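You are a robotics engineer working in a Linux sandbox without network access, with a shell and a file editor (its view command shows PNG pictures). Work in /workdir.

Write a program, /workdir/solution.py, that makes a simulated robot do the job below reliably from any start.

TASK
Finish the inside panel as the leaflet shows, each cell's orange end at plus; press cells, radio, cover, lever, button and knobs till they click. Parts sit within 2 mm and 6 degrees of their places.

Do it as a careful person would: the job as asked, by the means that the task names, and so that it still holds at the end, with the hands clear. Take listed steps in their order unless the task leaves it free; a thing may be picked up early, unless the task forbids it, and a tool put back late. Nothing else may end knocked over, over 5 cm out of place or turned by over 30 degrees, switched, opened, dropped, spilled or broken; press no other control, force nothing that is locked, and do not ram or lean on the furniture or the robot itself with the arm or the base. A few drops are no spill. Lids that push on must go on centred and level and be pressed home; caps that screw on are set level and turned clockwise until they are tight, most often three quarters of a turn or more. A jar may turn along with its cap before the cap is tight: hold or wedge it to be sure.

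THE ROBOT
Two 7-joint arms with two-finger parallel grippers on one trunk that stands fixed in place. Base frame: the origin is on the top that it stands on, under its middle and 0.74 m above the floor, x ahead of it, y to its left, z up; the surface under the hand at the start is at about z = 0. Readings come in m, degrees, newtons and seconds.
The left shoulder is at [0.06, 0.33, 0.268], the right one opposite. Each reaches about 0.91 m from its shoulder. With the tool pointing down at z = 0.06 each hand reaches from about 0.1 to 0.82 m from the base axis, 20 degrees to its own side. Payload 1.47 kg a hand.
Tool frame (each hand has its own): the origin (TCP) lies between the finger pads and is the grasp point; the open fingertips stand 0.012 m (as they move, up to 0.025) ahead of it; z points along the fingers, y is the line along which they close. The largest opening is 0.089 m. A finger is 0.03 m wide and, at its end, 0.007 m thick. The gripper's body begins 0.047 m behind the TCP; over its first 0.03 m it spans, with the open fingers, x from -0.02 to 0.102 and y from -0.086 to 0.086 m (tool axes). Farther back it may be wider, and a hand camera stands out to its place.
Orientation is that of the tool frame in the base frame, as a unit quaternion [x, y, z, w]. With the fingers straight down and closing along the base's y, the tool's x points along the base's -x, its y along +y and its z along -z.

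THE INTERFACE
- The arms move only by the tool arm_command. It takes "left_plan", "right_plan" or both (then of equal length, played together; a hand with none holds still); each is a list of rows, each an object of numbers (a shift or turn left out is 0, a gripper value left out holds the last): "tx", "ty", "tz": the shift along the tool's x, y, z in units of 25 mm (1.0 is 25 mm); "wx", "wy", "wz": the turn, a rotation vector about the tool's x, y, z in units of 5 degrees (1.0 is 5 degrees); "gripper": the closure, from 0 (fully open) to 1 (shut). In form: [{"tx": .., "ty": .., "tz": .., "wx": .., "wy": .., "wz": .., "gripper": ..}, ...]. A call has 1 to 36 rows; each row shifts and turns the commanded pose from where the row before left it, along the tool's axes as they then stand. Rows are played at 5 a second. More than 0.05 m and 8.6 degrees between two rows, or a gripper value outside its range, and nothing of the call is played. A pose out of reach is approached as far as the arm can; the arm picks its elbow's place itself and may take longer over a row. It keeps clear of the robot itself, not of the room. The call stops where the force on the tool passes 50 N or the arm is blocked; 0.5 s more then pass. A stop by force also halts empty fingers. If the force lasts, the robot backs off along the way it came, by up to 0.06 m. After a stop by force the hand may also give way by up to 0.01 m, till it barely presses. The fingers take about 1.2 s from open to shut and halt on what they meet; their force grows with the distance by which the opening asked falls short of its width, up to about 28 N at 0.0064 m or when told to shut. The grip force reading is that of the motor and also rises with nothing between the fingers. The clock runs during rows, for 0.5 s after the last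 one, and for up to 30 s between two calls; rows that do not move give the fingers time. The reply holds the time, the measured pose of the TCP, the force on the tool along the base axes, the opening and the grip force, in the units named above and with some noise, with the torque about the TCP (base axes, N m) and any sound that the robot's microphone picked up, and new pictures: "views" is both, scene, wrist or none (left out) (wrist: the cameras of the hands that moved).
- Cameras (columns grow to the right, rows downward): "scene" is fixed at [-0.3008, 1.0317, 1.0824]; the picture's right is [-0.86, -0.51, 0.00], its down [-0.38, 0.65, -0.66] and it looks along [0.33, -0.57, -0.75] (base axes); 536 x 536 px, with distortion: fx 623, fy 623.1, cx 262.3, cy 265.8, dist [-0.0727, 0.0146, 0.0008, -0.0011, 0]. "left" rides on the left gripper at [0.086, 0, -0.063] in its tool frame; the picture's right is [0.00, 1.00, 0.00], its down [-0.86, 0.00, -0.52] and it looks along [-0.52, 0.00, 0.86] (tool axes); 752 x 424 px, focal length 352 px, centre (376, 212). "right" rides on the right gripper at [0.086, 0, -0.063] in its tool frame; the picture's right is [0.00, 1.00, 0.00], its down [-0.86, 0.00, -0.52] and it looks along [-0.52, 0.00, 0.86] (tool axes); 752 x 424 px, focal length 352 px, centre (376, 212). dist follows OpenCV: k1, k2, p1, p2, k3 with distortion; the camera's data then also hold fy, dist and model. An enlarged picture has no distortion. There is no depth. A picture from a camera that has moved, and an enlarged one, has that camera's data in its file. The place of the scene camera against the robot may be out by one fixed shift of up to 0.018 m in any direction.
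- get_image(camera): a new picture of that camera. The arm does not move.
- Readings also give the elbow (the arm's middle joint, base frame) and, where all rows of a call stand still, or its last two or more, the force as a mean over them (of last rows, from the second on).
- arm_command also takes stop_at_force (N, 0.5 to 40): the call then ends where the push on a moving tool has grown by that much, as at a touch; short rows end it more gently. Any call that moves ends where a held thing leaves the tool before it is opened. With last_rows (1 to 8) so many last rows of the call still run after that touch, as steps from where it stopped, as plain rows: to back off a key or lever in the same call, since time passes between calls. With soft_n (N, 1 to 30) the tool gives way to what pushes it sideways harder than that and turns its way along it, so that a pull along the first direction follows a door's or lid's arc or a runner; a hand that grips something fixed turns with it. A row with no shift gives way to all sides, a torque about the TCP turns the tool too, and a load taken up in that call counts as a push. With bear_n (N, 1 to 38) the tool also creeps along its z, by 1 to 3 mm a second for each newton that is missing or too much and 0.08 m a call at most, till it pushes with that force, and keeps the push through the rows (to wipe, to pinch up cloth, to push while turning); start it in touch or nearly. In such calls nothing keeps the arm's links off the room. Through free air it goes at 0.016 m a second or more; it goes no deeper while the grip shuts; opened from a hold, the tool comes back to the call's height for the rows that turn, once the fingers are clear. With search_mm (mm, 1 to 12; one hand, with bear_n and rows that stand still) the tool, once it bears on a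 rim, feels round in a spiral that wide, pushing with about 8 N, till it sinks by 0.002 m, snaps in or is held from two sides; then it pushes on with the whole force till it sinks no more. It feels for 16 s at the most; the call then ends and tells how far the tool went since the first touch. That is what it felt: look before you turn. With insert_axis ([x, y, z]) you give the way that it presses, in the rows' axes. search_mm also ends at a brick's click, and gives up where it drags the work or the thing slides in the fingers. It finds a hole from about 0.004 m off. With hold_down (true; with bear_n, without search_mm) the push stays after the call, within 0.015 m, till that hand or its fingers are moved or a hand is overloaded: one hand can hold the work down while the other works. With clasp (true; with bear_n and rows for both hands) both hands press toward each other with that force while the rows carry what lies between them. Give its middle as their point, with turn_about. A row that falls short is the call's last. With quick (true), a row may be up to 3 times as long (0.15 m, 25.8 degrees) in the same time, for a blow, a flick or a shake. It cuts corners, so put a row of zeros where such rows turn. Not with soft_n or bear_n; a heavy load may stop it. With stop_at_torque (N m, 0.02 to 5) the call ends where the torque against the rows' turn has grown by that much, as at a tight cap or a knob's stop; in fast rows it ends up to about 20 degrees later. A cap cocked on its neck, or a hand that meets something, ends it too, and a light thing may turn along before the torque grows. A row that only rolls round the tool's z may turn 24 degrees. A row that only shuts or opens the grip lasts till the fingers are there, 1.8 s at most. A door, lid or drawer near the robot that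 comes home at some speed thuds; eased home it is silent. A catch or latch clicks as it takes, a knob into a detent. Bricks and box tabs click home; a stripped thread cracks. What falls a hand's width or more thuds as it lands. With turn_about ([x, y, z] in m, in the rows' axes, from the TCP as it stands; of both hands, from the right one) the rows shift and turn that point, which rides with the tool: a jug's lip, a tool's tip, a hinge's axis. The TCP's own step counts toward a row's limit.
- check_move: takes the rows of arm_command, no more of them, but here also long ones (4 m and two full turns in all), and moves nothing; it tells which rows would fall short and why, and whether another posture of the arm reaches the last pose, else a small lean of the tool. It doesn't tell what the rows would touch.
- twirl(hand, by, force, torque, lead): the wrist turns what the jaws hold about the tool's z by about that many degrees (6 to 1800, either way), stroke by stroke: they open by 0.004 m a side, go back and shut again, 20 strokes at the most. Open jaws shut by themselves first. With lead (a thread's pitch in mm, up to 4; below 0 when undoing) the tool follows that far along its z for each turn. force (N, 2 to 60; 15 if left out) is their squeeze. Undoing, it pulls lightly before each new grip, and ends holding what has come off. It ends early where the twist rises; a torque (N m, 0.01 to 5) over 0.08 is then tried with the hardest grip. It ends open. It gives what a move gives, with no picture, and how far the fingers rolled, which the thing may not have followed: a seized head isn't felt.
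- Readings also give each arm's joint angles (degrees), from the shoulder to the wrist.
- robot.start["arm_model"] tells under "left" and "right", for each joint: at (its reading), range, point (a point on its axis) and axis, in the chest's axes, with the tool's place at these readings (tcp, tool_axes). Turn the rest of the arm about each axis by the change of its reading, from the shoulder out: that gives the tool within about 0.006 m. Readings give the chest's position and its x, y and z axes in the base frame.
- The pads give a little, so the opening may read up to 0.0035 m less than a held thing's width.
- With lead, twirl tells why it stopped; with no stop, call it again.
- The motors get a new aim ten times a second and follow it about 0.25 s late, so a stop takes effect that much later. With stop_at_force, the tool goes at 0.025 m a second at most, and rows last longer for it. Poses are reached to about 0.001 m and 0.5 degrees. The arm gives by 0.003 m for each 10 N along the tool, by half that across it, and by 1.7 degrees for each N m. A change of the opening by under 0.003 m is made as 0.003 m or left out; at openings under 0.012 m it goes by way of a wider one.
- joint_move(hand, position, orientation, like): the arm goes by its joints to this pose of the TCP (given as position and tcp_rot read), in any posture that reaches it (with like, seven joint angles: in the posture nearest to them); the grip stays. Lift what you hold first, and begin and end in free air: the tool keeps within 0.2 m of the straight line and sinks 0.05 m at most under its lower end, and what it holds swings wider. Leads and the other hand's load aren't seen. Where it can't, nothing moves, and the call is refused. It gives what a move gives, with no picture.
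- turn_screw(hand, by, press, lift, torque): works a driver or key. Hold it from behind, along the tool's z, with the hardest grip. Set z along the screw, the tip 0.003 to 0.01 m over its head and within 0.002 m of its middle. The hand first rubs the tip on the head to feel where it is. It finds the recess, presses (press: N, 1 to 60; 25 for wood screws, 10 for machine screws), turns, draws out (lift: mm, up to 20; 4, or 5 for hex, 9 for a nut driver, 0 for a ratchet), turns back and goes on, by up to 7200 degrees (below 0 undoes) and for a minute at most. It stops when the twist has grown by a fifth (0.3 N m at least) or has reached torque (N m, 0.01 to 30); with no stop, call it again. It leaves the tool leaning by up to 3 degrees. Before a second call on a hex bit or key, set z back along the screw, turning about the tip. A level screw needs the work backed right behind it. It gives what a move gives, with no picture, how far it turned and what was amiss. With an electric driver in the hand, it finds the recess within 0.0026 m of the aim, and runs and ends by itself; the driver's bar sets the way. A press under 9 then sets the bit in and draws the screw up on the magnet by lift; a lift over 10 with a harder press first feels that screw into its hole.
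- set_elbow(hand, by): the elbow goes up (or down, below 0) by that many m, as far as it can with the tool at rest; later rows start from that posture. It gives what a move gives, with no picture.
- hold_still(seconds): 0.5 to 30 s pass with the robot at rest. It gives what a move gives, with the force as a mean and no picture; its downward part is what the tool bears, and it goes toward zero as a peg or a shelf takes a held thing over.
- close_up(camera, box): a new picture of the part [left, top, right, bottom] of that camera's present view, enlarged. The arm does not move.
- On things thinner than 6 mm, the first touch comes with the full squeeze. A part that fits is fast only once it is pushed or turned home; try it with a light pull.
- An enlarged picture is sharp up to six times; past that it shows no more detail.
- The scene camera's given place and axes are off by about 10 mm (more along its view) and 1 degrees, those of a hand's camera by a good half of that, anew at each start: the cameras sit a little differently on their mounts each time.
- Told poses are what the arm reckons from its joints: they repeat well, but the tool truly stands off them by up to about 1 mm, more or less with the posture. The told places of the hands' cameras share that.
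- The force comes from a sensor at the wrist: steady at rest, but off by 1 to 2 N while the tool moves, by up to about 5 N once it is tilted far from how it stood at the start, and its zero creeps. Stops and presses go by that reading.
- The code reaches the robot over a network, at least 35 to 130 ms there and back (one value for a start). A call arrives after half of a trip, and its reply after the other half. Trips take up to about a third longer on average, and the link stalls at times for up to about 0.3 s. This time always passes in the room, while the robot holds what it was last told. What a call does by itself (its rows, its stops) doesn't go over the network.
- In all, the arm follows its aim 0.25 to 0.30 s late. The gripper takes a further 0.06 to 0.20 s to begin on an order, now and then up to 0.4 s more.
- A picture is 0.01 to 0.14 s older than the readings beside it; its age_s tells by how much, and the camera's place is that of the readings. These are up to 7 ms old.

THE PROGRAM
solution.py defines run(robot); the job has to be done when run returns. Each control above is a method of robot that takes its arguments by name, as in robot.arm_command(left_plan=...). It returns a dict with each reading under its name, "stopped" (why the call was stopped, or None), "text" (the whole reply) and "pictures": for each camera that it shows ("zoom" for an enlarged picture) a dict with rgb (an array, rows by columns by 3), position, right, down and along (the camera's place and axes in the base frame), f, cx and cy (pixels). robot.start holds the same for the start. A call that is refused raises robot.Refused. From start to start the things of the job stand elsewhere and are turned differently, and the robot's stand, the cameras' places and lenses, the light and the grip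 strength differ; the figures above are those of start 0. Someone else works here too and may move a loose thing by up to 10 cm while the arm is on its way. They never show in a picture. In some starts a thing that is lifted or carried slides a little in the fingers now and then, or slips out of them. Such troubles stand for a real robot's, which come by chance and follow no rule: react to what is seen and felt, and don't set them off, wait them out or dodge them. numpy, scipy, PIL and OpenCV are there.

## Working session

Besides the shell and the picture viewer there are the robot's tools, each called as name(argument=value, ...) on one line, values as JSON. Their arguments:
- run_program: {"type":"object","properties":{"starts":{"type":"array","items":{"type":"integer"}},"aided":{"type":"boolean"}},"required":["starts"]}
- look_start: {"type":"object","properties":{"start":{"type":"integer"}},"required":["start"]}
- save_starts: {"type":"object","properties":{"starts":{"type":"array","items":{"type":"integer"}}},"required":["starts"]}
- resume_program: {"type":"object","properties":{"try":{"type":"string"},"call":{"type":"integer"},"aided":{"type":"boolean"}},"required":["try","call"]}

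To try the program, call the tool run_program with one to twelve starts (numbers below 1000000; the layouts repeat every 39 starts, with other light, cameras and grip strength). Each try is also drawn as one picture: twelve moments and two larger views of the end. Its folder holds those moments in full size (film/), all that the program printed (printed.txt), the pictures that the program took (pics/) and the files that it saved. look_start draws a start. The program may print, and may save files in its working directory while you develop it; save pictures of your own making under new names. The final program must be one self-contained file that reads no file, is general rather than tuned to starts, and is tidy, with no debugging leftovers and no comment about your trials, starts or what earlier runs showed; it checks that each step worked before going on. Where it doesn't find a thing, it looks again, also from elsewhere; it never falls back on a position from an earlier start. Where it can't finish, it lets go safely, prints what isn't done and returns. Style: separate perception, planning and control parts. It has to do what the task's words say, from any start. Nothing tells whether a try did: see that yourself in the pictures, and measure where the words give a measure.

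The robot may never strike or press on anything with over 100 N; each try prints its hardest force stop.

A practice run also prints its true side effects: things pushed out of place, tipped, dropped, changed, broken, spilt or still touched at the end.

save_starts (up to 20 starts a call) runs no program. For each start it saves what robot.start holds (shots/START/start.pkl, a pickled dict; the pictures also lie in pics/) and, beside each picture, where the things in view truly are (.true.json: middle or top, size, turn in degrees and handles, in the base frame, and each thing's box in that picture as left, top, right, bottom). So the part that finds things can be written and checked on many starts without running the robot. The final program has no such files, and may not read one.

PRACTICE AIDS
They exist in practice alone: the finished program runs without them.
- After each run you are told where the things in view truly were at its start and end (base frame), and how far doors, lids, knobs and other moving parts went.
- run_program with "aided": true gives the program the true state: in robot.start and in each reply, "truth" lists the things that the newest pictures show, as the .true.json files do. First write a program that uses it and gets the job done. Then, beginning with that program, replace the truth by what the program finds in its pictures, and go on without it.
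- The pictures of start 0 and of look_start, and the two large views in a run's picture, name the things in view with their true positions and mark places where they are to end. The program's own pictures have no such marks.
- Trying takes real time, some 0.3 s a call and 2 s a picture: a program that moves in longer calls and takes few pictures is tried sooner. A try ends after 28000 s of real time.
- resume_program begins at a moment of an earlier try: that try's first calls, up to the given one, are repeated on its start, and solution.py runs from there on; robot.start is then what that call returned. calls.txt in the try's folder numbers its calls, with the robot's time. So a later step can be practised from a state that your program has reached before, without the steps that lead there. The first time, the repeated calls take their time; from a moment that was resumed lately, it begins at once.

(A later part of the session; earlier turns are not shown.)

```bash
cd /workdir; cat src/e3_scout.py src/f_job.py
```

```text
# ======================================================================================
# Control: looking
# ======================================================================================

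class Scout:
    """Takes the pictures that keep the world's record of the table true."""
    BEARINGS = (95, 40, -15, -70)

    def __init__(self, mover):
        self.mover, self.rig, self.planner, self.world = mover, mover.rig, mover.planner, mover.world
        self.mount_support = {hand: 0.0 for hand in OTHER}
        self.surveys = 0

    def look(self, hand, points=None, margin=4.0, ignoring=()):
        """A view that knows what stands in it."""
        view = self.rig.look(hand, points, margin)
        view.blockers = [(finger_shape(round(self.world.gaps[whose])), view.tool if whose == hand else self.rig.tool(whose))
                         for whose in OTHER]
        view.blockers += [(thing.shape, thing.pose) for thing in self.world.besides(*ignoring) if thing.kind]
        return view

    def look_at_table(self, hand, thing, margin):
        """A close view of something that lies about; the board under it is set right on the way."""
        world, view = self.world, self.look(hand, thing.corners, margin, ignoring=[thing])
        boards = [board for board in world.furniture if board.shape in BOARDS]
        for board in boards:
            if board.shape.distance(carry(inverse(board.pose), thing.middle)) < 30:
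                fit = fit_shape([(view, board.shape)], board.pose, (2, 2, 0, 0, 0, 0.5), shift(*thing.middle), 4)
                board.pose = fit.pose if fit.support > 0.35 else board.pose
        grounds = [other.shape for other in world.home(*STEPS) if other.kind is not CELL]
        view.foreign = foreign(view, world.furniture)
        view.taken = view.cover([item for item in view.blockers if item[0] not in grounds], 1).astype(np.float32)
        if isinstance(thing, Patch) and thing.suspect in PALE:
            view.taken[view.cover([(PEGS, board.pose) for board in boards if board.shape is PARTS_BOARD], 1)] = 1
        view.blockers += [(other.shape, other.pose) for other in world.furniture if other.shape in (*BOARDS, MAST, ARM_FOOT)]
        view.blockers.append((POCKET_WALLS, world.housing.pose @ SUNKEN))
        return view

    def calibrate(self, hand, open_view):
        views, gaps = [open_view], [self.world.gaps[hand]]
        for gap in (62, 35, 12):
            self.rig.set_gap(hand, gap, pause=1)
            views.append(self.rig.look(hand))
            gaps.append(self.world.gaps[hand])
        mount, support = find_mount(views, gaps)
        if support > self.mount_support[hand]:
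            self.rig.mounts[hand], self.mount_support[hand] = mount, support

    def overviews(self):
        """Views of the whole table, from other places at each survey."""
        views, aside = [], (0, 14, -14)[self.surveys % 3]
        for hand in OTHER:
            mine = []
            for bearing in self.BEARINGS[::-SIDE[hand]]:
                try:
                    self.mover.take_up(self.planner.plan_overview(hand, min(bearing + aside, 100)))
                except Blocked:
                    continue
                mine.append(self.look(hand))
                if self.mount_support[hand] < 0.52:
                    self.calibrate(hand, mine[-1])
            for view in mine:
                view.pose = view.tool @ self.rig.mounts[hand]
            views += mine
        if not views:
            raise Blocked('no camera could be brought over the table')
        return views

    def survey(self, keen=False):
        """Forgets where all loose things are and charts the table anew."""
        world = self.world
        unseen = [] if world.with_shape(EASEL) else [Thing(AHEAD, np.eye(4))]
        boards = [thing for thing in world.things if thing.shape in BOARDS]
        for thing in world.loose(*STEPS):
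            if world.level_at(thing.middle[None, :2]) > BOARD_TOP + 1:
                world.lose(thing.kind, thing.pose)
        charted = [patch for patch in world.patches if patch.pose[2, 3] < BOARD_TOP + 1]
        world.things = world.besides(*world.loose(*STEPS), *charted) + unseen
        try:
            views = self.overviews()
        finally:
            world.things = world.besides(*unseen)
        self.surveys += 1
        world.table, found = find_furniture(views, world.besides(*boards, *world.patches))
        world.things = world.besides(*(world.with_shape(thing.shape) for thing in found)) + found
        if world.with_shape(PARTS_BOARD) and not world.home(SPINDLE):
            world.things.append(Thing(SPINDLE.shape, world.with_shape(PARTS_BOARD).pose @ shift(*HOLDER), SPINDLE))
        world.things += Chart(views, world.besides(*world.patches)).patches(world.table, keen)

    def watcher(self, patch):
        """The hand whose camera has a good view of a patch from where it is, if any."""
        for hand in OTHER:
            camera = self.rig.tool(hand) @ self.rig.mounts[hand]
            local = carry(inverse(camera), patch.corners)
            in_frame = (np.abs(local[:, :2] / local[:, 2:] + (0, 0.2)) < (0.8, 0.35)).all()
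            slant = tilt_of(unit(camera[:3, 3] - patch.middle))
            if in_frame and 150 < local[:, 2].mean() < 380 and 12 < slant < 42 and self.planner.in_sight(patch, camera[:3, 3]):
                return hand
        return None

    def face(self, patch):
        """Brings a camera to a new side of the patch; the hand is returned."""
        hand = None if patch.looks else self.watcher(patch)
        patch.looks.append(np.zeros(2))
        if not hand:
            stand = self.planner.plan_look(patch)
            self.mover.take_up(stand)
            hand = stand.hand
        patch.looks[-1] = unit((carry(self.rig.tool(hand), CAMERA[:3, 3]) - patch.middle)[:2])
        return hand

    def look_round(self, hand, patch):
        """Charts the table round a place where a part is missed; whatever is new there may be that part."""
        world = self.world
        chart = Chart([self.look(hand)], world.besides(*world.patches))
        for new in chart.patches(world.table):
            away = norm((new.middle - patch.middle)[:2])
            known = any(norm((new.middle - old.middle)[:2]) < 20 for old in world.patches if old is not patch)
            if STRAY_REACH / 2 < away < 220 and not known:
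                new.suspect, new.stray = patch.suspect, True
                world.things.append(new)
        around = patch.middle[:2] + circle(STRAY_REACH)
        if chart.bare[chart.inside(around)].mean() > 0.9 and not (patch.suspect in PALE and world.level_at(around).any()):
            world.things.remove(patch)

    def identify(self, patch, wanted):
        """The part at a patch, or None. One view will do for a part that rests where the survey saw it."""
        kinds, again = sorted(filter(self.world.free_seats, STEPS), key=patch.misfit), len(patch.views) > 1
        kinds = [kind for kind in kinds if patch.misfit(kind) < patch.misfit(kinds[0]) + (4 if again else 1.3)]
        found = None if patch.stray else recognise(patch.views[-1], patch, kinds, self.world)
        patch.suspect = found.kind if found else patch.suspect
        if not found or found.leaning:
            kind = patch.suspect or (wanted if wanted in kinds[:4] else None)
            found = search(patch.views, patch, kind, self.world) if kind and again else None
        if found and found.kind.badge:
            patch.toward = found.pose[:2, :3] @ found.kind.badge.facing
        return found and right_way_round(patch.views if found.leaning else patch.views[-1:], found)

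    def enter(self, found, patch):
        """Puts a part on record in place of the patches that it explains."""
        thing = Thing(found.kind.shape, found.pose, found.kind, leaning=found.leaning)
        outline = cv2.convexHull(thing.corners[:, :2].astype(np.float32))
        explained = [other for other in self.world.patches if other.stray and other.suspect is thing.kind
                     or cv2.pointPolygonTest(outline, tuple(other.middle[:2]), True) > -8]
        self.world.things = self.world.besides(patch, *explained) + [thing]
        for view in patch.views:
            view.blockers.append((thing.shape, thing.pose))
            view.taken[view.cover(view.blockers[-1:], 2)] = 1

    def inspect(self, patch, wanted=None):
        """Looks at a patch from close by; it may turn out to be one part, several or, after three looks, none."""
        if len(patch.looks) >= 3:
            self.world.things.remove(patch)
            return
        hand = self.face(patch)
        if patch.stray and not patch.views:
            self.look_round(hand, patch)
        if patch not in self.world.things:
            return
        margin = STRAY_REACH + 10 if patch.stray or (patch.views and not patch.suspect) else 14
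        patch.views = patch.views[-1:] + [self.look_at_table(hand, patch, margin)]
        unexplained = 1.0
        while unexplained > 0.4 and (found := self.identify(patch, wanted)):
            self.enter(found, patch)
            unexplained -= 1 if patch.stray else 1.3 * Patch.of(found.kind, found.pose).size.prod() / patch.size.prod()
            patch.suspect = wanted = None

    def suspect_boards(self, kind):
        """A pale part on a board doesn't show on a chart: each piece of the boards has to be searched."""
        for board in (thing for thing in self.world.furniture if thing.shape in BOARDS and kind in PALE):
            reach = np.maximum(board.shape.high[:2] - 35, 0)
            for x, y, _ in lattice((*-reach, 0), (*reach, 0), 2 * STRAY_REACH):
                self.world.lose(kind, board.pose @ shift(x, y))

    def suspect_housing(self, kind):
        """Nor does what has fallen on the housing or its fixture."""
        for y in (-125, -60, 0, 60, 125):
            self.world.lose(kind, self.world.housing.pose @ shift(y=y))

    def find(self, kind):
        """A loose part of the kind, with what lies round it known too."""
        world = self.world
        for remedy in (self.survey, lambda: self.suspect_boards(kind), lambda: self.suspect_housing(kind),
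                       lambda: self.survey(keen=True), None):
            while (likely := [patch for patch in world.patches if patch.misfit(kind) < (5 if remedy else 99)]) and (
                    not world.loose(kind) or any(patch.stray and patch.suspect is kind for patch in likely)):
                with contextlib.suppress(Blocked):
                    self.inspect(min(likely, key=lambda patch: patch.misfit(kind) + len(patch.looks) / 2), kind)
            if world.loose(kind):
                break
            if not remedy:
                raise GiveUp(f'the {kind.name} is nowhere to be seen')
            remedy()
        thing = max(world.loose(kind), key=lambda thing: round(thing.middle[2] / 10))
        while near := [patch for patch in world.patches if len(patch.looks) < 2
                       and norm(patch.middle - thing.middle) < patch.shape.radius + thing.shape.radius + 45]:
            self.inspect(near[0])
        return thing
# ======================================================================================
# The job
# ======================================================================================

class Job:
    MOVES = 30                  # the most that are spent on one part

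    def __init__(self, robot):
        self.world = World(robot.start)
        self.rig, self.planner = Rig(robot, self.world), Planner(self.world)
        self.mover = Mover(self.rig, self.planner)
        self.scout = Scout(self.mover)
        self.fitter = Fitter(self.scout)
        self.adopted = False    # whether the part in work was last pressed where it had fallen
        self.fresh_starts = 4

    def holder(self):
        return next((hand for hand, load in self.world.loads.items() if load), None)

    def get_bearings(self):
        for hand in OTHER:
            tool = self.rig.tool(hand)
            self.rig.slide(hand, shift(z=max(0, 330 - tool[2, 3])) @ tool, step=40)
        for _ in range(3):
            self.scout.survey()
            if self.world.housing and self.world.with_shape(EASEL):
                return
        if not self.world.housing:
            raise GiveUp('the housing is nowhere to be seen')

    def fetch(self, kind, place):
        thing = self.scout.find(kind)
        seat = seat_under(kind, thing.pose, self.world)
        stand = self.planner.plan_take(thing, place) if seat is None or self.adopted else None
        self.adopted = not stand and seat is not None
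        if stand:
            self.fitter.take(thing, stand)
        elif self.adopted:
            self.fitter.adopt(thing, seat)
        elif self.fresh_starts:
            self.fresh_starts, self.planner.refused = self.fresh_starts - 1, []
            self.scout.survey()
        else:
            raise GiveUp(f'no way was found to take the {kind.name}')

    def advance(self, kind):
        """The next move that brings a part nearer to its seat."""
        if proud := [thing for thing in self.world.home(kind) if thing.proud]:
            return self.fitter.press(proud[0])
        hand, place = self.holder(), self.world.housing.pose @ self.world.free_seats(kind)[0]
        if not hand:
            return self.fetch(kind, place)
        if self.world.loads[hand].sound:
            if stand := self.planner.plan_put(hand, place):
                return self.fitter.insert(stand)
            if stands := self.planner.plan_exchange(hand, place):
                return self.fitter.exchange(*stands)
        return self.fitter.set_down(hand)

    def install(self, kind):
        """Fills one more seat of the kind."""
        before, self.planner.refused, self.adopted = self.world.unfinished(kind), [], False
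        for _ in range(self.MOVES):
            try:
                self.advance(kind)
            except Setback as setback:
                print(f'Trying again: {setback}.')
            if self.world.unfinished(kind) < before:
                return
        raise GiveUp(f'the {kind.name} could not be fitted')

    def finish(self):
        """Leaves the hands empty and clear."""
        for step in (lambda: self.holder() and self.fitter.set_down(self.holder()), self.mover.park) * 2:
            with contextlib.suppress(Setback):
                step()


def run(robot):
    job = Job(robot)
    try:
        job.get_bearings()
        for kind in STEPS:
            while job.world.unfinished(kind):
                job.install(kind)
        print('All parts are fitted.')
    except Exception as reason:
        missing = [kind.name for kind in STEPS if job.world.unfinished(kind)]
        print(f'Stopped, as {reason}. Not fitted: {", ".join(missing)}.')
    finally:
        job.finish()
```

```bash
cd /workdir; cat src/b4_world.py src/e1_rig.py src/e2_mover.py src/e4_fitter.py
```

```text
# ======================================================================================
# Models: what is known of the table
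# ======================================================================================

@dataclass(eq=False)
class Thing:
    shape: Shape
    pose: np.ndarray
    kind: Kind = None
    seat: np.ndarray = None     # its pose in the housing, once it is home
    leaning: bool = False
    proud: bool = False         # in its socket, but still to be pressed

    @property
    def middle(self):
        return carry(self.pose, self.shape.middle)

    @property
    def solids(self):
        """What it takes up; the housing's pocket is free."""
        return (POCKET_WALLS if self.shape is HOUSING else self.shape).solids

    @property
    def corners(self):
        return carry(self.pose, self.shape.corners)


class Patch(Thing):
    """Something on the table that isn't yet known: its size, and the share of it that has each hue."""

    def __init__(self, T, size, hues):
        super().__init__(Shape([slab(*size, 0, 32)], spacing=10), T)
        self.size, self.hues = np.sort(size), hues
        self.suspect = None     # the kind of part that it is thought to be
        self.stray = False      # whether that part has fallen or been moved, so that it may lie anyhow
        self.looks = []         # the directions from which it has been looked at
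        self.toward = np.zeros(2)       # the line along which to look next
        self.views = []

    @classmethod
    def of(cls, kind, T, level=0.0):
        """The patch that a part at this pose would make."""
        place, size, angle = cv2.minAreaRect(carry(T, kind.shape.corners)[:, :2].astype(np.float32))
        patch = cls(shift(*place, level) @ turn(Z, angle), np.maximum(size, 25), {})
        patch.suspect = kind
        return patch

    def misfit(self, kind):
        """How unlikely it is to be a part of this kind."""
        if self.suspect:
            return -1.0 if kind is self.suspect else 9.0
        size = np.sort(kind.shape.high - kind.shape.low)[1:]
        return norm(np.log((self.size + 4) / (size + 4))) * 3 + sum(
            abs(min(share * 4, 1) - (hue == kind.hue)) for hue, share in self.hues.items())


@dataclass(eq=False)
class Load:
    """A part in the fingers, with its pose in the tool's frame."""
    kind: Kind
    in_tool: np.ndarray
    width: float
    sound: bool = True          # whether it is still held by the faces by which it was taken


class World:
    def __init__(self, start):
        chest = pose(np.array(start['chest position']) * 1000, np.array(start['chest axes']).T)
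        self.arms = {hand: Arm(start['arm_model'][hand], chest) for hand in ('left', 'right')}
        self.things = [Thing(MAST, np.eye(4))] + [Thing(ARM_FOOT, shift(*arm.foot)) for arm in self.arms.values()]
        self.table = None
        self.postures, self.gaps, self.loads = {}, {}, {hand: None for hand in self.arms}

    def besides(self, *things):
        return [thing for thing in self.things if thing not in things]

    def with_shape(self, shape):
        return next((thing for thing in self.things if thing.shape is shape), None)

    @property
    def housing(self):
        return self.with_shape(HOUSING)

    @property
    def patches(self):
        return [thing for thing in self.things if isinstance(thing, Patch)]

    @property
    def furniture(self):
        return [thing for thing in self.besides(*self.patches) if not thing.kind]

    @property
    def bounds(self):
        """The room behind the robot and past the table, which is not charted and so not entered."""
        far = 660 if self.table is None else max(660, self.table[:, 0].max())
        return [Thing(BEHIND, np.eye(4)), Thing(BEYOND, shift(far))]

    def stands_in(self, hand, posture, slack):
        return np.abs(self.postures[hand] - posture).max() < slack

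    def loose(self, *kinds):
        return [thing for thing in self.things if thing.kind in kinds and thing.seat is None]

    def home(self, *kinds):
        return [thing for thing in self.things if thing.kind in kinds and thing.seat is not None]

    def unfinished(self, kind):
        """How many seats of the kind are not yet properly filled."""
        return len(kind.seats) - sum(not thing.proud for thing in self.home(kind))

    def free_seats(self, kind):
        return [seat for seat in kind.seats if all(apart(seat, thing.seat)[0] > 8 for thing in self.home(kind))]

    def level_at(self, places):
        """Height of the mat, board, fixture or housing at each place (x, y)."""
        return np.max([thing.shape.solids[0].roof(thing.pose, places) for thing in self.things
                       if thing.shape in (*BOARDS, FIXTURE, HOUSING)], axis=0, initial=0)

    def ground_under(self, points, slack=1.5):
        """Heights of the known things under each point, and at four places just beside it: (5, n)."""
        places = points[:, :2] + np.r_[[(0, 0)], circle(2 * slack, 4)][:, None]
        near = [thing for thing in self.besides(*self.patches) if thing.shape not in (MAST, ARM_FOOT, EASEL)
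                and norm(points - thing.middle).min() < thing.shape.radius + 40]
        return np.max([np.zeros(places.shape[:2])] + [solid.roof(thing.pose, places) for thing in near
                                                      for solid in thing.solids], axis=0)

    def lose(self, kind, T):
        """Notes where a part was last known to be."""
        self.things.append(Patch.of(kind, T, self.level_at(carry(T, [kind.shape.middle])[:, :2]).item()))
        self.things[-1].stray = True

    def place_housing(self, T):
        """Moves the housing with all that is fixed to it."""
        for thing in [self.housing, self.with_shape(FIXTURE)] + self.home(*STEPS):
            thing.pose = T if thing.seat is None else T @ thing.seat
# ======================================================================================
# Control: the robot's commands
# ======================================================================================

class Setback(Exception):
    """A step did not go as planned; it may be tried again."""


class Blocked(Setback):
    """An arm cannot go the way that was planned."""


class GiveUp(Exception):
    """The job cannot be finished."""


class Rig:
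    """The robot in millimetres and poses. It keeps the world's record of the arms up to date."""

    def __init__(self, robot, world):
        self.robot, self.world = robot, world
        self.mounts = {hand: CAMERA for hand in OTHER}
        self.readings, self.clicks = {}, 0
        self.note(robot.start)
        self.aims = {hand: self.tool(hand) for hand in OTHER}

    def note(self, reply):
        self.readings.update(reply)
        self.clicks += any(sound in str(reply.get('heard')) for sound in ('snap', 'click'))
        for hand in OTHER:
            self.world.postures[hand] = np.array(self.readings[f'{hand}_joint angles'], float)
            self.world.gaps[hand] = float(np.clip(self.readings[f'{hand}_finger_gap'] * 1000, 0, FULL_GAP))

    def call(self, control, aims=(), **arguments):
        """Aims are the commanded poses that the call should leave; rows count from them, not from the measured ones."""
        try:
            reply = getattr(self.robot, control)(**arguments)
        except self.robot.Refused as refusal:
            raise Blocked(f'the robot refused {control}: {refusal}') from None
        self.note(reply)
        for hand, aim in dict(aims).items():
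            followed = not reply['stopped'] and np.less(apart(aim, self.tool(hand)), (3.5, 1.5)).all()
            self.aims[hand] = aim if followed else self.tool(hand)
        for hand, load in self.world.loads.items():
            if load and abs(self.world.gaps[hand] - load.width) > min(2.5, load.width / 2):
                self.note_slip(hand, load)
        return reply

    def note_slip(self, hand, load):
        """The gap has changed round a load: once the fingers have shut, it tells whether they still hold it."""
        self.note(self.robot.hold_still(seconds=2))
        load.width, load.sound = self.world.gaps[hand], False
        if load.width > 1.2:
            raise Setback(f'the {load.kind.name} has turned in the fingers')
        self.world.loads[hand] = None
        self.world.lose(load.kind, self.tool(hand) @ load.in_tool)
        raise Setback(f'the {load.kind.name} slipped out of the fingers')

    def tool(self, hand):
        rotation = Rotation.from_quat(self.readings[f'{hand}_tcp_rot']).as_matrix()
        return pose(np.array(self.readings[f'{hand}_position']) * 1000, rotation)

    def force(self, hand):
        return np.array(self.readings[f'{hand}_contact_force'], float)

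    @staticmethod
    def steps(corners, step):
        """Shifts and turns that lead straight from each pose to the next, each of at most step mm."""
        poses = corners[:1]
        for start, target in zip(corners, corners[1:]):
            way = untwist(inverse(start) @ target)
            count = int(max(norm(way[:3]) / step, norm(way[3:]) / min(step, 8))) + 1
            poses += [start @ twist(way * (k + 1) / count) for k in range(count)]
        return [untwist(inverse(a) @ b) for a, b in zip(poses, poses[1:])]

    @staticmethod
    def row(step):
        return dict(zip(('tx', 'ty', 'tz', 'wx', 'wy', 'wz'), (step / np.repeat((25, 5), 3)).tolist()))

    def play(self, hand, steps, **options):
        for k in range(0, len(steps), 36):
            aim = functools.reduce(np.matmul, map(twist, steps[k:k + 36]), self.aims[hand])
            reply = self.call('arm_command', {hand: aim}, **{f'{hand}_plan': list(map(self.row, steps[k:k + 36]))}, **options)
            if reply['stopped']:
                break
        return reply

    def slide(self, hand, *targets, step=20.0, pause=0, **options):
        return self.play(hand, self.steps([self.aims[hand], *targets], step) + [np.zeros(6)] * pause, **options)

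    def can_slide(self, hand, *targets):
        """Whether the robot expects to pass these poses, one after the other."""
        rows = list(map(self.row, self.steps([self.aims[hand], *targets], 12)))
        return 'fall short' not in self.robot.check_move(**{f'{hand}_plan': rows[:36]})['text']

    def set_gap(self, hand, gap, pause=0):
        rows = [{'gripper': float(np.clip(1 - gap / FULL_GAP, 0, 1))}] + [{}] * pause
        return self.call('arm_command', {hand: self.aims[hand]}, **{f'{hand}_plan': rows})

    def swing(self, hand, posture, halvings=4):
        """Goes straight in the joints. A way that the robot refuses is gone in halves, a short one by rows."""
        tool = self.world.arms[hand].tool(posture)
        try:
            return self.call('joint_move', {hand: tool}, hand=hand, position=(tool[:3, 3] / 1000).tolist(),
                             orientation=Rotation.from_matrix(tool[:3, :3]).as_quat().tolist(), like=posture.tolist())
        except Blocked:
            if np.abs(posture - self.world.postures[hand]) @ JOINT_WEIGHTS < 35 and self.can_slide(hand, tool):
                return self.slide(hand, tool, step=12)
            if not halvings:
                raise
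        reply = self.swing(hand, (self.world.postures[hand] + posture) / 2, halvings - 1)
        return reply if reply['stopped'] else self.swing(hand, posture, halvings - 1)

    def look(self, hand, points=None, margin=4.0):
        """A picture from the hand's camera, enlarged to show the given points with a margin round them."""
        if points is None:
            picture = self.call('get_image', camera=hand)['pictures'][hand]
        else:
            local = carry(inverse(self.tool(hand) @ self.mounts[hand]), points)
            depth = np.maximum(local[:, 2:], 20)
            pixels = np.concatenate([(local[:, :2] + side * margin) / depth for side in (1, -1)]) * FOCAL + PICTURE / 2
            low, high = np.clip([pixels.min(axis=0), pixels.max(axis=0)], 0, PICTURE)
            half = PICTURE / 2 * np.clip(((high - low) / PICTURE).max(), 1 / 6, 1)
            middle = np.clip((low + high) / 2, half, PICTURE - half)
            box = np.r_[middle - half, middle + half].round().astype(int).tolist()
            picture = self.call('close_up', camera=hand, box=box)['pictures']['zoom']
        return View(picture, self.tool(hand)[:3, 3], self.mounts[hand])
# ======================================================================================
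# Control: the arms' ways
# ======================================================================================

class Mover:
    """Brings the arms to their stands and away again."""

    def __init__(self, rig, planner):
        self.rig, self.planner, self.world = rig, planner, rig.world
        self.trails = {hand: [] for hand in OTHER}      # the postures that each arm came through last

    def go(self, hand, posture, slack=2.0):
        if self.world.stands_in(hand, posture, slack):
            return
        way = self.planner.space(hand).route(self.world.postures[hand], posture, self.trails[hand],
                                             low=bool(self.world.loads[hand]))
        if way is None:
            raise Blocked(f'no free way for the {hand} arm')
        for posture in way:
            self.trails[hand] = self.trails[hand][-7:] + [self.world.postures[hand]]
            if self.rig.swing(hand, posture)['stopped']:
                raise Blocked(f'the {hand} arm was stopped on its way')

    def clear(self, hand, posture):
        """Sends an arm to a resting posture, after the other one if that is in its way."""
        with contextlib.suppress(Blocked):
            if self.world.stands_in(hand, posture, 8) or not self.planner.space(hand).crowds(posture):
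                return self.go(hand, posture, slack=8)
        self.go(OTHER[hand], self.planner.rests(OTHER[hand])[0], slack=8)
        return self.go(hand, posture, slack=8)

    def take_up(self, stand):
        if stand is None:
            raise Blocked('no posture found for the next move')
        if not self.world.loads[stand.hand] and abs(self.world.gaps[stand.hand] - stand.opened) > 1.5:
            self.rig.set_gap(stand.hand, stand.opened)
        try:
            if stand.rest is not None:
                self.clear(OTHER[stand.hand], stand.rest)
            self.go(stand.hand, stand.before)
        except Blocked:
            self.planner.refused.append((stand.hand, stand.tool))
            raise

    def check(self, stand, *targets):
        """Asks the robot whether the hand can go on to these poses; if not, the stand is not planned again."""
        if not self.rig.can_slide(stand.hand, *targets):
            self.planner.refused.append((stand.hand, stand.tool))
            raise Blocked(f'the {stand.hand} hand would not arrive')

    def reach(self, stand, target, step=12.0, tolerance=4.0, **options):
        """A straight move that has to arrive; where it doesn't, the stand is not planned again."""
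        self.rig.slide(stand.hand, target, step=step, pause=0 if options else 1, **options)
        if not np.less(apart(self.rig.tool(stand.hand), target), (tolerance, 2.5)).all():
            self.planner.refused.append((stand.hand, stand.tool))
            raise Blocked(f'the {stand.hand} hand did not arrive')

    def withdraw(self, hand, back=30.0, up=25.0):
        """Back along the fingers, then up."""
        behind = self.rig.aims[hand] @ shift(z=-back)
        self.rig.slide(hand, behind, shift(z=up) @ behind, step=12)

    def park(self):
        for hand in OTHER:
            self.clear(hand, self.planner.rests(hand)[0])
# ======================================================================================
# Control: taking, passing, inserting and pressing
# ======================================================================================

class Fitter:
    """The work of the hands on one part."""

    def __init__(self, scout):
        self.scout, self.mover, self.rig = scout, scout.mover, scout.rig
        self.planner, self.world = scout.planner, scout.world
        self.earlier_clicks = 0     # those heard before the part in work came to its socket

    def wants_click(self, kind):
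        return kind.clicks and self.rig.clicks == self.earlier_clicks

    def held(self, hand):
        """The pose of the part in this hand."""
        return self.rig.tool(hand) @ self.world.loads[hand].in_tool

    def look_at_load(self, hand):
        load = self.world.loads[hand]
        view = self.scout.look(hand, carry(self.held(hand), load.kind.shape.corners), 8)
        load.in_tool = find_in_hand(view, view.tool, load)

    def close_on(self, stand):
        """Shuts the fingers and tells whether they hold the faces that they were meant to."""
        self.rig.set_gap(stand.hand, 0, pause=1)
        return abs(self.world.gaps[stand.hand] - stand.grip.width + 0.3) < 1.3

    def feel_for_cradle(self, stand):
        """A cell lies deep between two ribs: the half shut fingertips touch down on them."""
        hand = stand.hand
        self.rig.set_gap(hand, stand.grip.width + 3.5)
        self.rig.slide(hand, shift(z=-1.2) @ stand.tool, step=0.7, stop_at_force=3.5)
        self.rig.slide(hand, shift(z=0.4) @ self.rig.tool(hand))

    def take(self, thing, stand):
        """Lifts a loose part."""
        self.mover.take_up(stand)
        self.mover.check(stand, stand.tool, *stand.lift(stand.tool))
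        hand, kind = stand.hand, thing.kind
        seen = confirm(self.scout.look_at_table(hand, thing, 12), thing)
        if seen is not None and norm(carry(seen, kind.shape.corners) - thing.corners).max() > 3.5:
            thing.pose = seen
            raise Setback(f'the {kind.name} lies a little otherwise than it seemed')
        self.world.things.remove(thing)
        if seen is None:
            self.world.lose(kind, thing.pose)
            raise Setback(f'the {kind.name} is not where it was')
        try:
            stand = replace(stand, part=seen)
            target = shift(z=2.0 if kind is CELL else 0.0) @ stand.tool
            self.mover.reach(stand, target @ shift(z=-APPROACH * 0.6))
            self.mover.reach(stand, target, step=4, tolerance=2.2, stop_at_force=6)
            if kind is CELL:
                self.feel_for_cradle(stand)
            if not self.close_on(stand):
                self.planner.refused.append((hand, stand.tool))
                raise Setback(f'the fingers missed the {kind.name}')
        except Setback:
            self.rig.set_gap(hand, stand.opened)
            self.mover.withdraw(hand, APPROACH)
            self.world.lose(kind, seen)
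            raise
        self.world.loads[hand] = Load(kind, inverse(self.rig.tool(hand)) @ seen, self.world.gaps[hand])
        self.rig.slide(hand, *stand.lift(self.rig.tool(hand)), step=10, pause=1)
        self.look_at_load(hand)

    def exchange(self, giver, taker):
        """Passes a part from one hand to the other."""
        load = self.world.loads[giver.hand]
        self.mover.take_up(giver)
        self.mover.take_up(taker)
        view = self.scout.look(taker.hand, carry(self.held(giver.hand), load.kind.shape.corners), 10)
        tool = self.rig.tool(giver.hand)
        taker = replace(taker, part=tool @ find_in_hand(view, tool, load, slack=2.5))
        try:
            self.mover.reach(taker, taker.tool @ shift(z=-APPROACH * 0.6))
            self.mover.reach(taker, taker.tool, step=4, tolerance=2.2, stop_at_force=4)
            if not self.close_on(taker):
                raise Setback(f'the {taker.hand} hand missed the {load.kind.name}')
        except Setback:
            self.planner.refused.append((taker.hand, taker.tool))
            self.rig.set_gap(taker.hand, taker.opened)
            self.mover.withdraw(taker.hand, APPROACH, up=0)
            raise
        self.world.loads[giver.hand] = None
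        self.world.loads[taker.hand] = Load(load.kind, inverse(self.rig.tool(taker.hand)) @ taker.part,
                                            self.world.gaps[taker.hand])
        try:
            self.rig.set_gap(giver.hand, giver.opened, pause=1)
        finally:
            self.mover.withdraw(giver.hand, APPROACH, up=0)
        self.look_at_load(taker.hand)

    def let_go(self, stand):
        self.world.loads[stand.hand] = None
        self.rig.set_gap(stand.hand, stand.opened, pause=1)
        self.mover.withdraw(stand.hand)

    def set_down(self, hand):
        """Lays the load on the mat, to be taken anew."""
        stand, kind = self.planner.plan_set_down(hand), self.world.loads[hand].kind
        self.mover.take_up(stand)
        self.rig.slide(hand, shift(z=stand.short - 1) @ stand.tool, step=2, stop_at_force=3)
        self.world.things.append(Patch.of(kind, self.held(hand)))
        self.let_go(stand)

    def aim(self, stand):
        """Looks at the part and at its socket from just above; the stand comes back with the exact seat."""
        hand, load, world = stand.hand, self.world.loads[stand.hand], self.world
        kind, seat = load.kind, inverse(world.housing.pose) @ stand.part
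        self.mover.reach(stand, shift(z=kind.lead + 16) @ stand.tool)
        around = np.r_[carry(self.held(hand), kind.shape.corners), carry(stand.part, kind.shape.corners),
                       carry(world.housing.pose, block((-35, 35), (seat[1, 3],), (0,)))]
        views = [self.scout.look(hand), self.scout.look(hand, around, 6)]
        before, load.in_tool = load.in_tool, find_in_hand(views[1], views[1].tool, load)
        if not np.less(apart(before, load.in_tool), (2.5, 5)).all():
            raise Setback(f'the {kind.name} has moved in the fingers')
        for view in views:
            view.blockers += [(kind.shape, view.tool @ load.in_tool), (POCKET_WALLS, world.housing.pose @ SUNKEN)]
        housing, part = find_socket(views, world.housing.pose, seat, next(iter(world.home(kind.base)), None))
        world.place_housing(housing)
        return replace(stand, part=part, grip=Grip(inverse(load.in_tool), load.width))

    def lower(self, stand):
        """Brings the part into its socket as far as the fingers may; returns its height over the seat."""
        hand, kind = stand.hand, self.world.loads[stand.hand].kind
        self.earlier_clicks = self.rig.clicks

        def height():
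            return (self.held(hand) - stand.part)[2, 3]

        def push(force, beyond, step):
            self.rig.slide(hand, shift(z=stand.short - beyond) @ stand.tool, step=step, stop_at_force=force)

        self.mover.reach(stand, shift(z=kind.lead + 3) @ stand.tool, step=8, tolerance=2)
        push(6, 0 if stand.short else 3, 1.5)
        if height() > max(stand.short + 1, 0.6 * kind.lead):
            down = (self.rig.tool(hand)[:3, :3].T @ -Z).tolist()
            self.rig.play(hand, [np.zeros(6)] * 4, bear_n=6, search_mm=3.5, insert_axis=down)
            aside = (self.held(hand) - stand.part)[:2, 3]
            if height() > kind.lead - 2.5 or norm(aside) > 4.5:
                raise Setback(f'the {kind.name} did not find its socket')
            stand = replace(stand, part=shift(*aside) @ stand.part)
        if height() > stand.short + 1 or (self.wants_click(kind) and not stand.short):
            push(18, 1 if stand.short else 7, 1.5)
        if height() > max(stand.short + 2, 0.6 * kind.lead):
            raise Setback(f'the {kind.name} jammed in its socket')
        return height()

    def insert(self, stand):
        """Puts the load into its socket and lets it go there."""
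        hand, kind = stand.hand, self.world.loads[stand.hand].kind
        self.mover.take_up(stand)
        try:
            stand = self.aim(stand)
            height = self.lower(stand)
        except Setback:
            self.rig.slide(hand, shift(z=kind.lead + HOVER) @ stand.tool, step=6)
            raise
        self.world.things.append(Thing(kind.shape, stand.part, kind, seat=inverse(self.world.housing.pose) @ stand.part,
                                       proud=height > 1.2 or self.wants_click(kind)))
        self.let_go(stand)

    def adopt(self, thing, seat):
        """A part that has fallen squarely into a seat only has to be pressed."""
        thing.seat, thing.pose, thing.proud = seat, self.world.housing.pose @ seat, True
        self.earlier_clicks = self.rig.clicks

    def press(self, thing):
        """Presses a part home with the shut fingertips, ever harder until it clicks."""
        kind, stand = thing.kind, self.planner.plan_press(thing)
        self.mover.take_up(stand)
        self.mover.reach(stand, shift(z=kind.loose[-1] + 8) @ stand.tool)
        for force, step in ((14, 2), (28, 2), (40, 2), (40, 4)) if kind.clicks else ((8, 2), (22, 2)):
            self.rig.slide(stand.hand, shift(z=-3 - 0.4 * force) @ stand.tool, step=step, stop_at_force=force)
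            height = (self.rig.tool(stand.hand) - stand.tool)[2, 3]
            if height < 1.5 and not self.wants_click(kind):
                break
        self.mover.withdraw(stand.hand)
        thing.proud = False
        if height > 2.2 or (height < -2.2 and self.rig.clicks == self.earlier_clicks):
            self.world.things.remove(thing)
            self.world.lose(kind, thing.pose)
            raise Setback(f'the {kind.name} is not home')
        if self.wants_click(kind):
            print(f'The {kind.name} is down on its seat, but no click was heard.')
```

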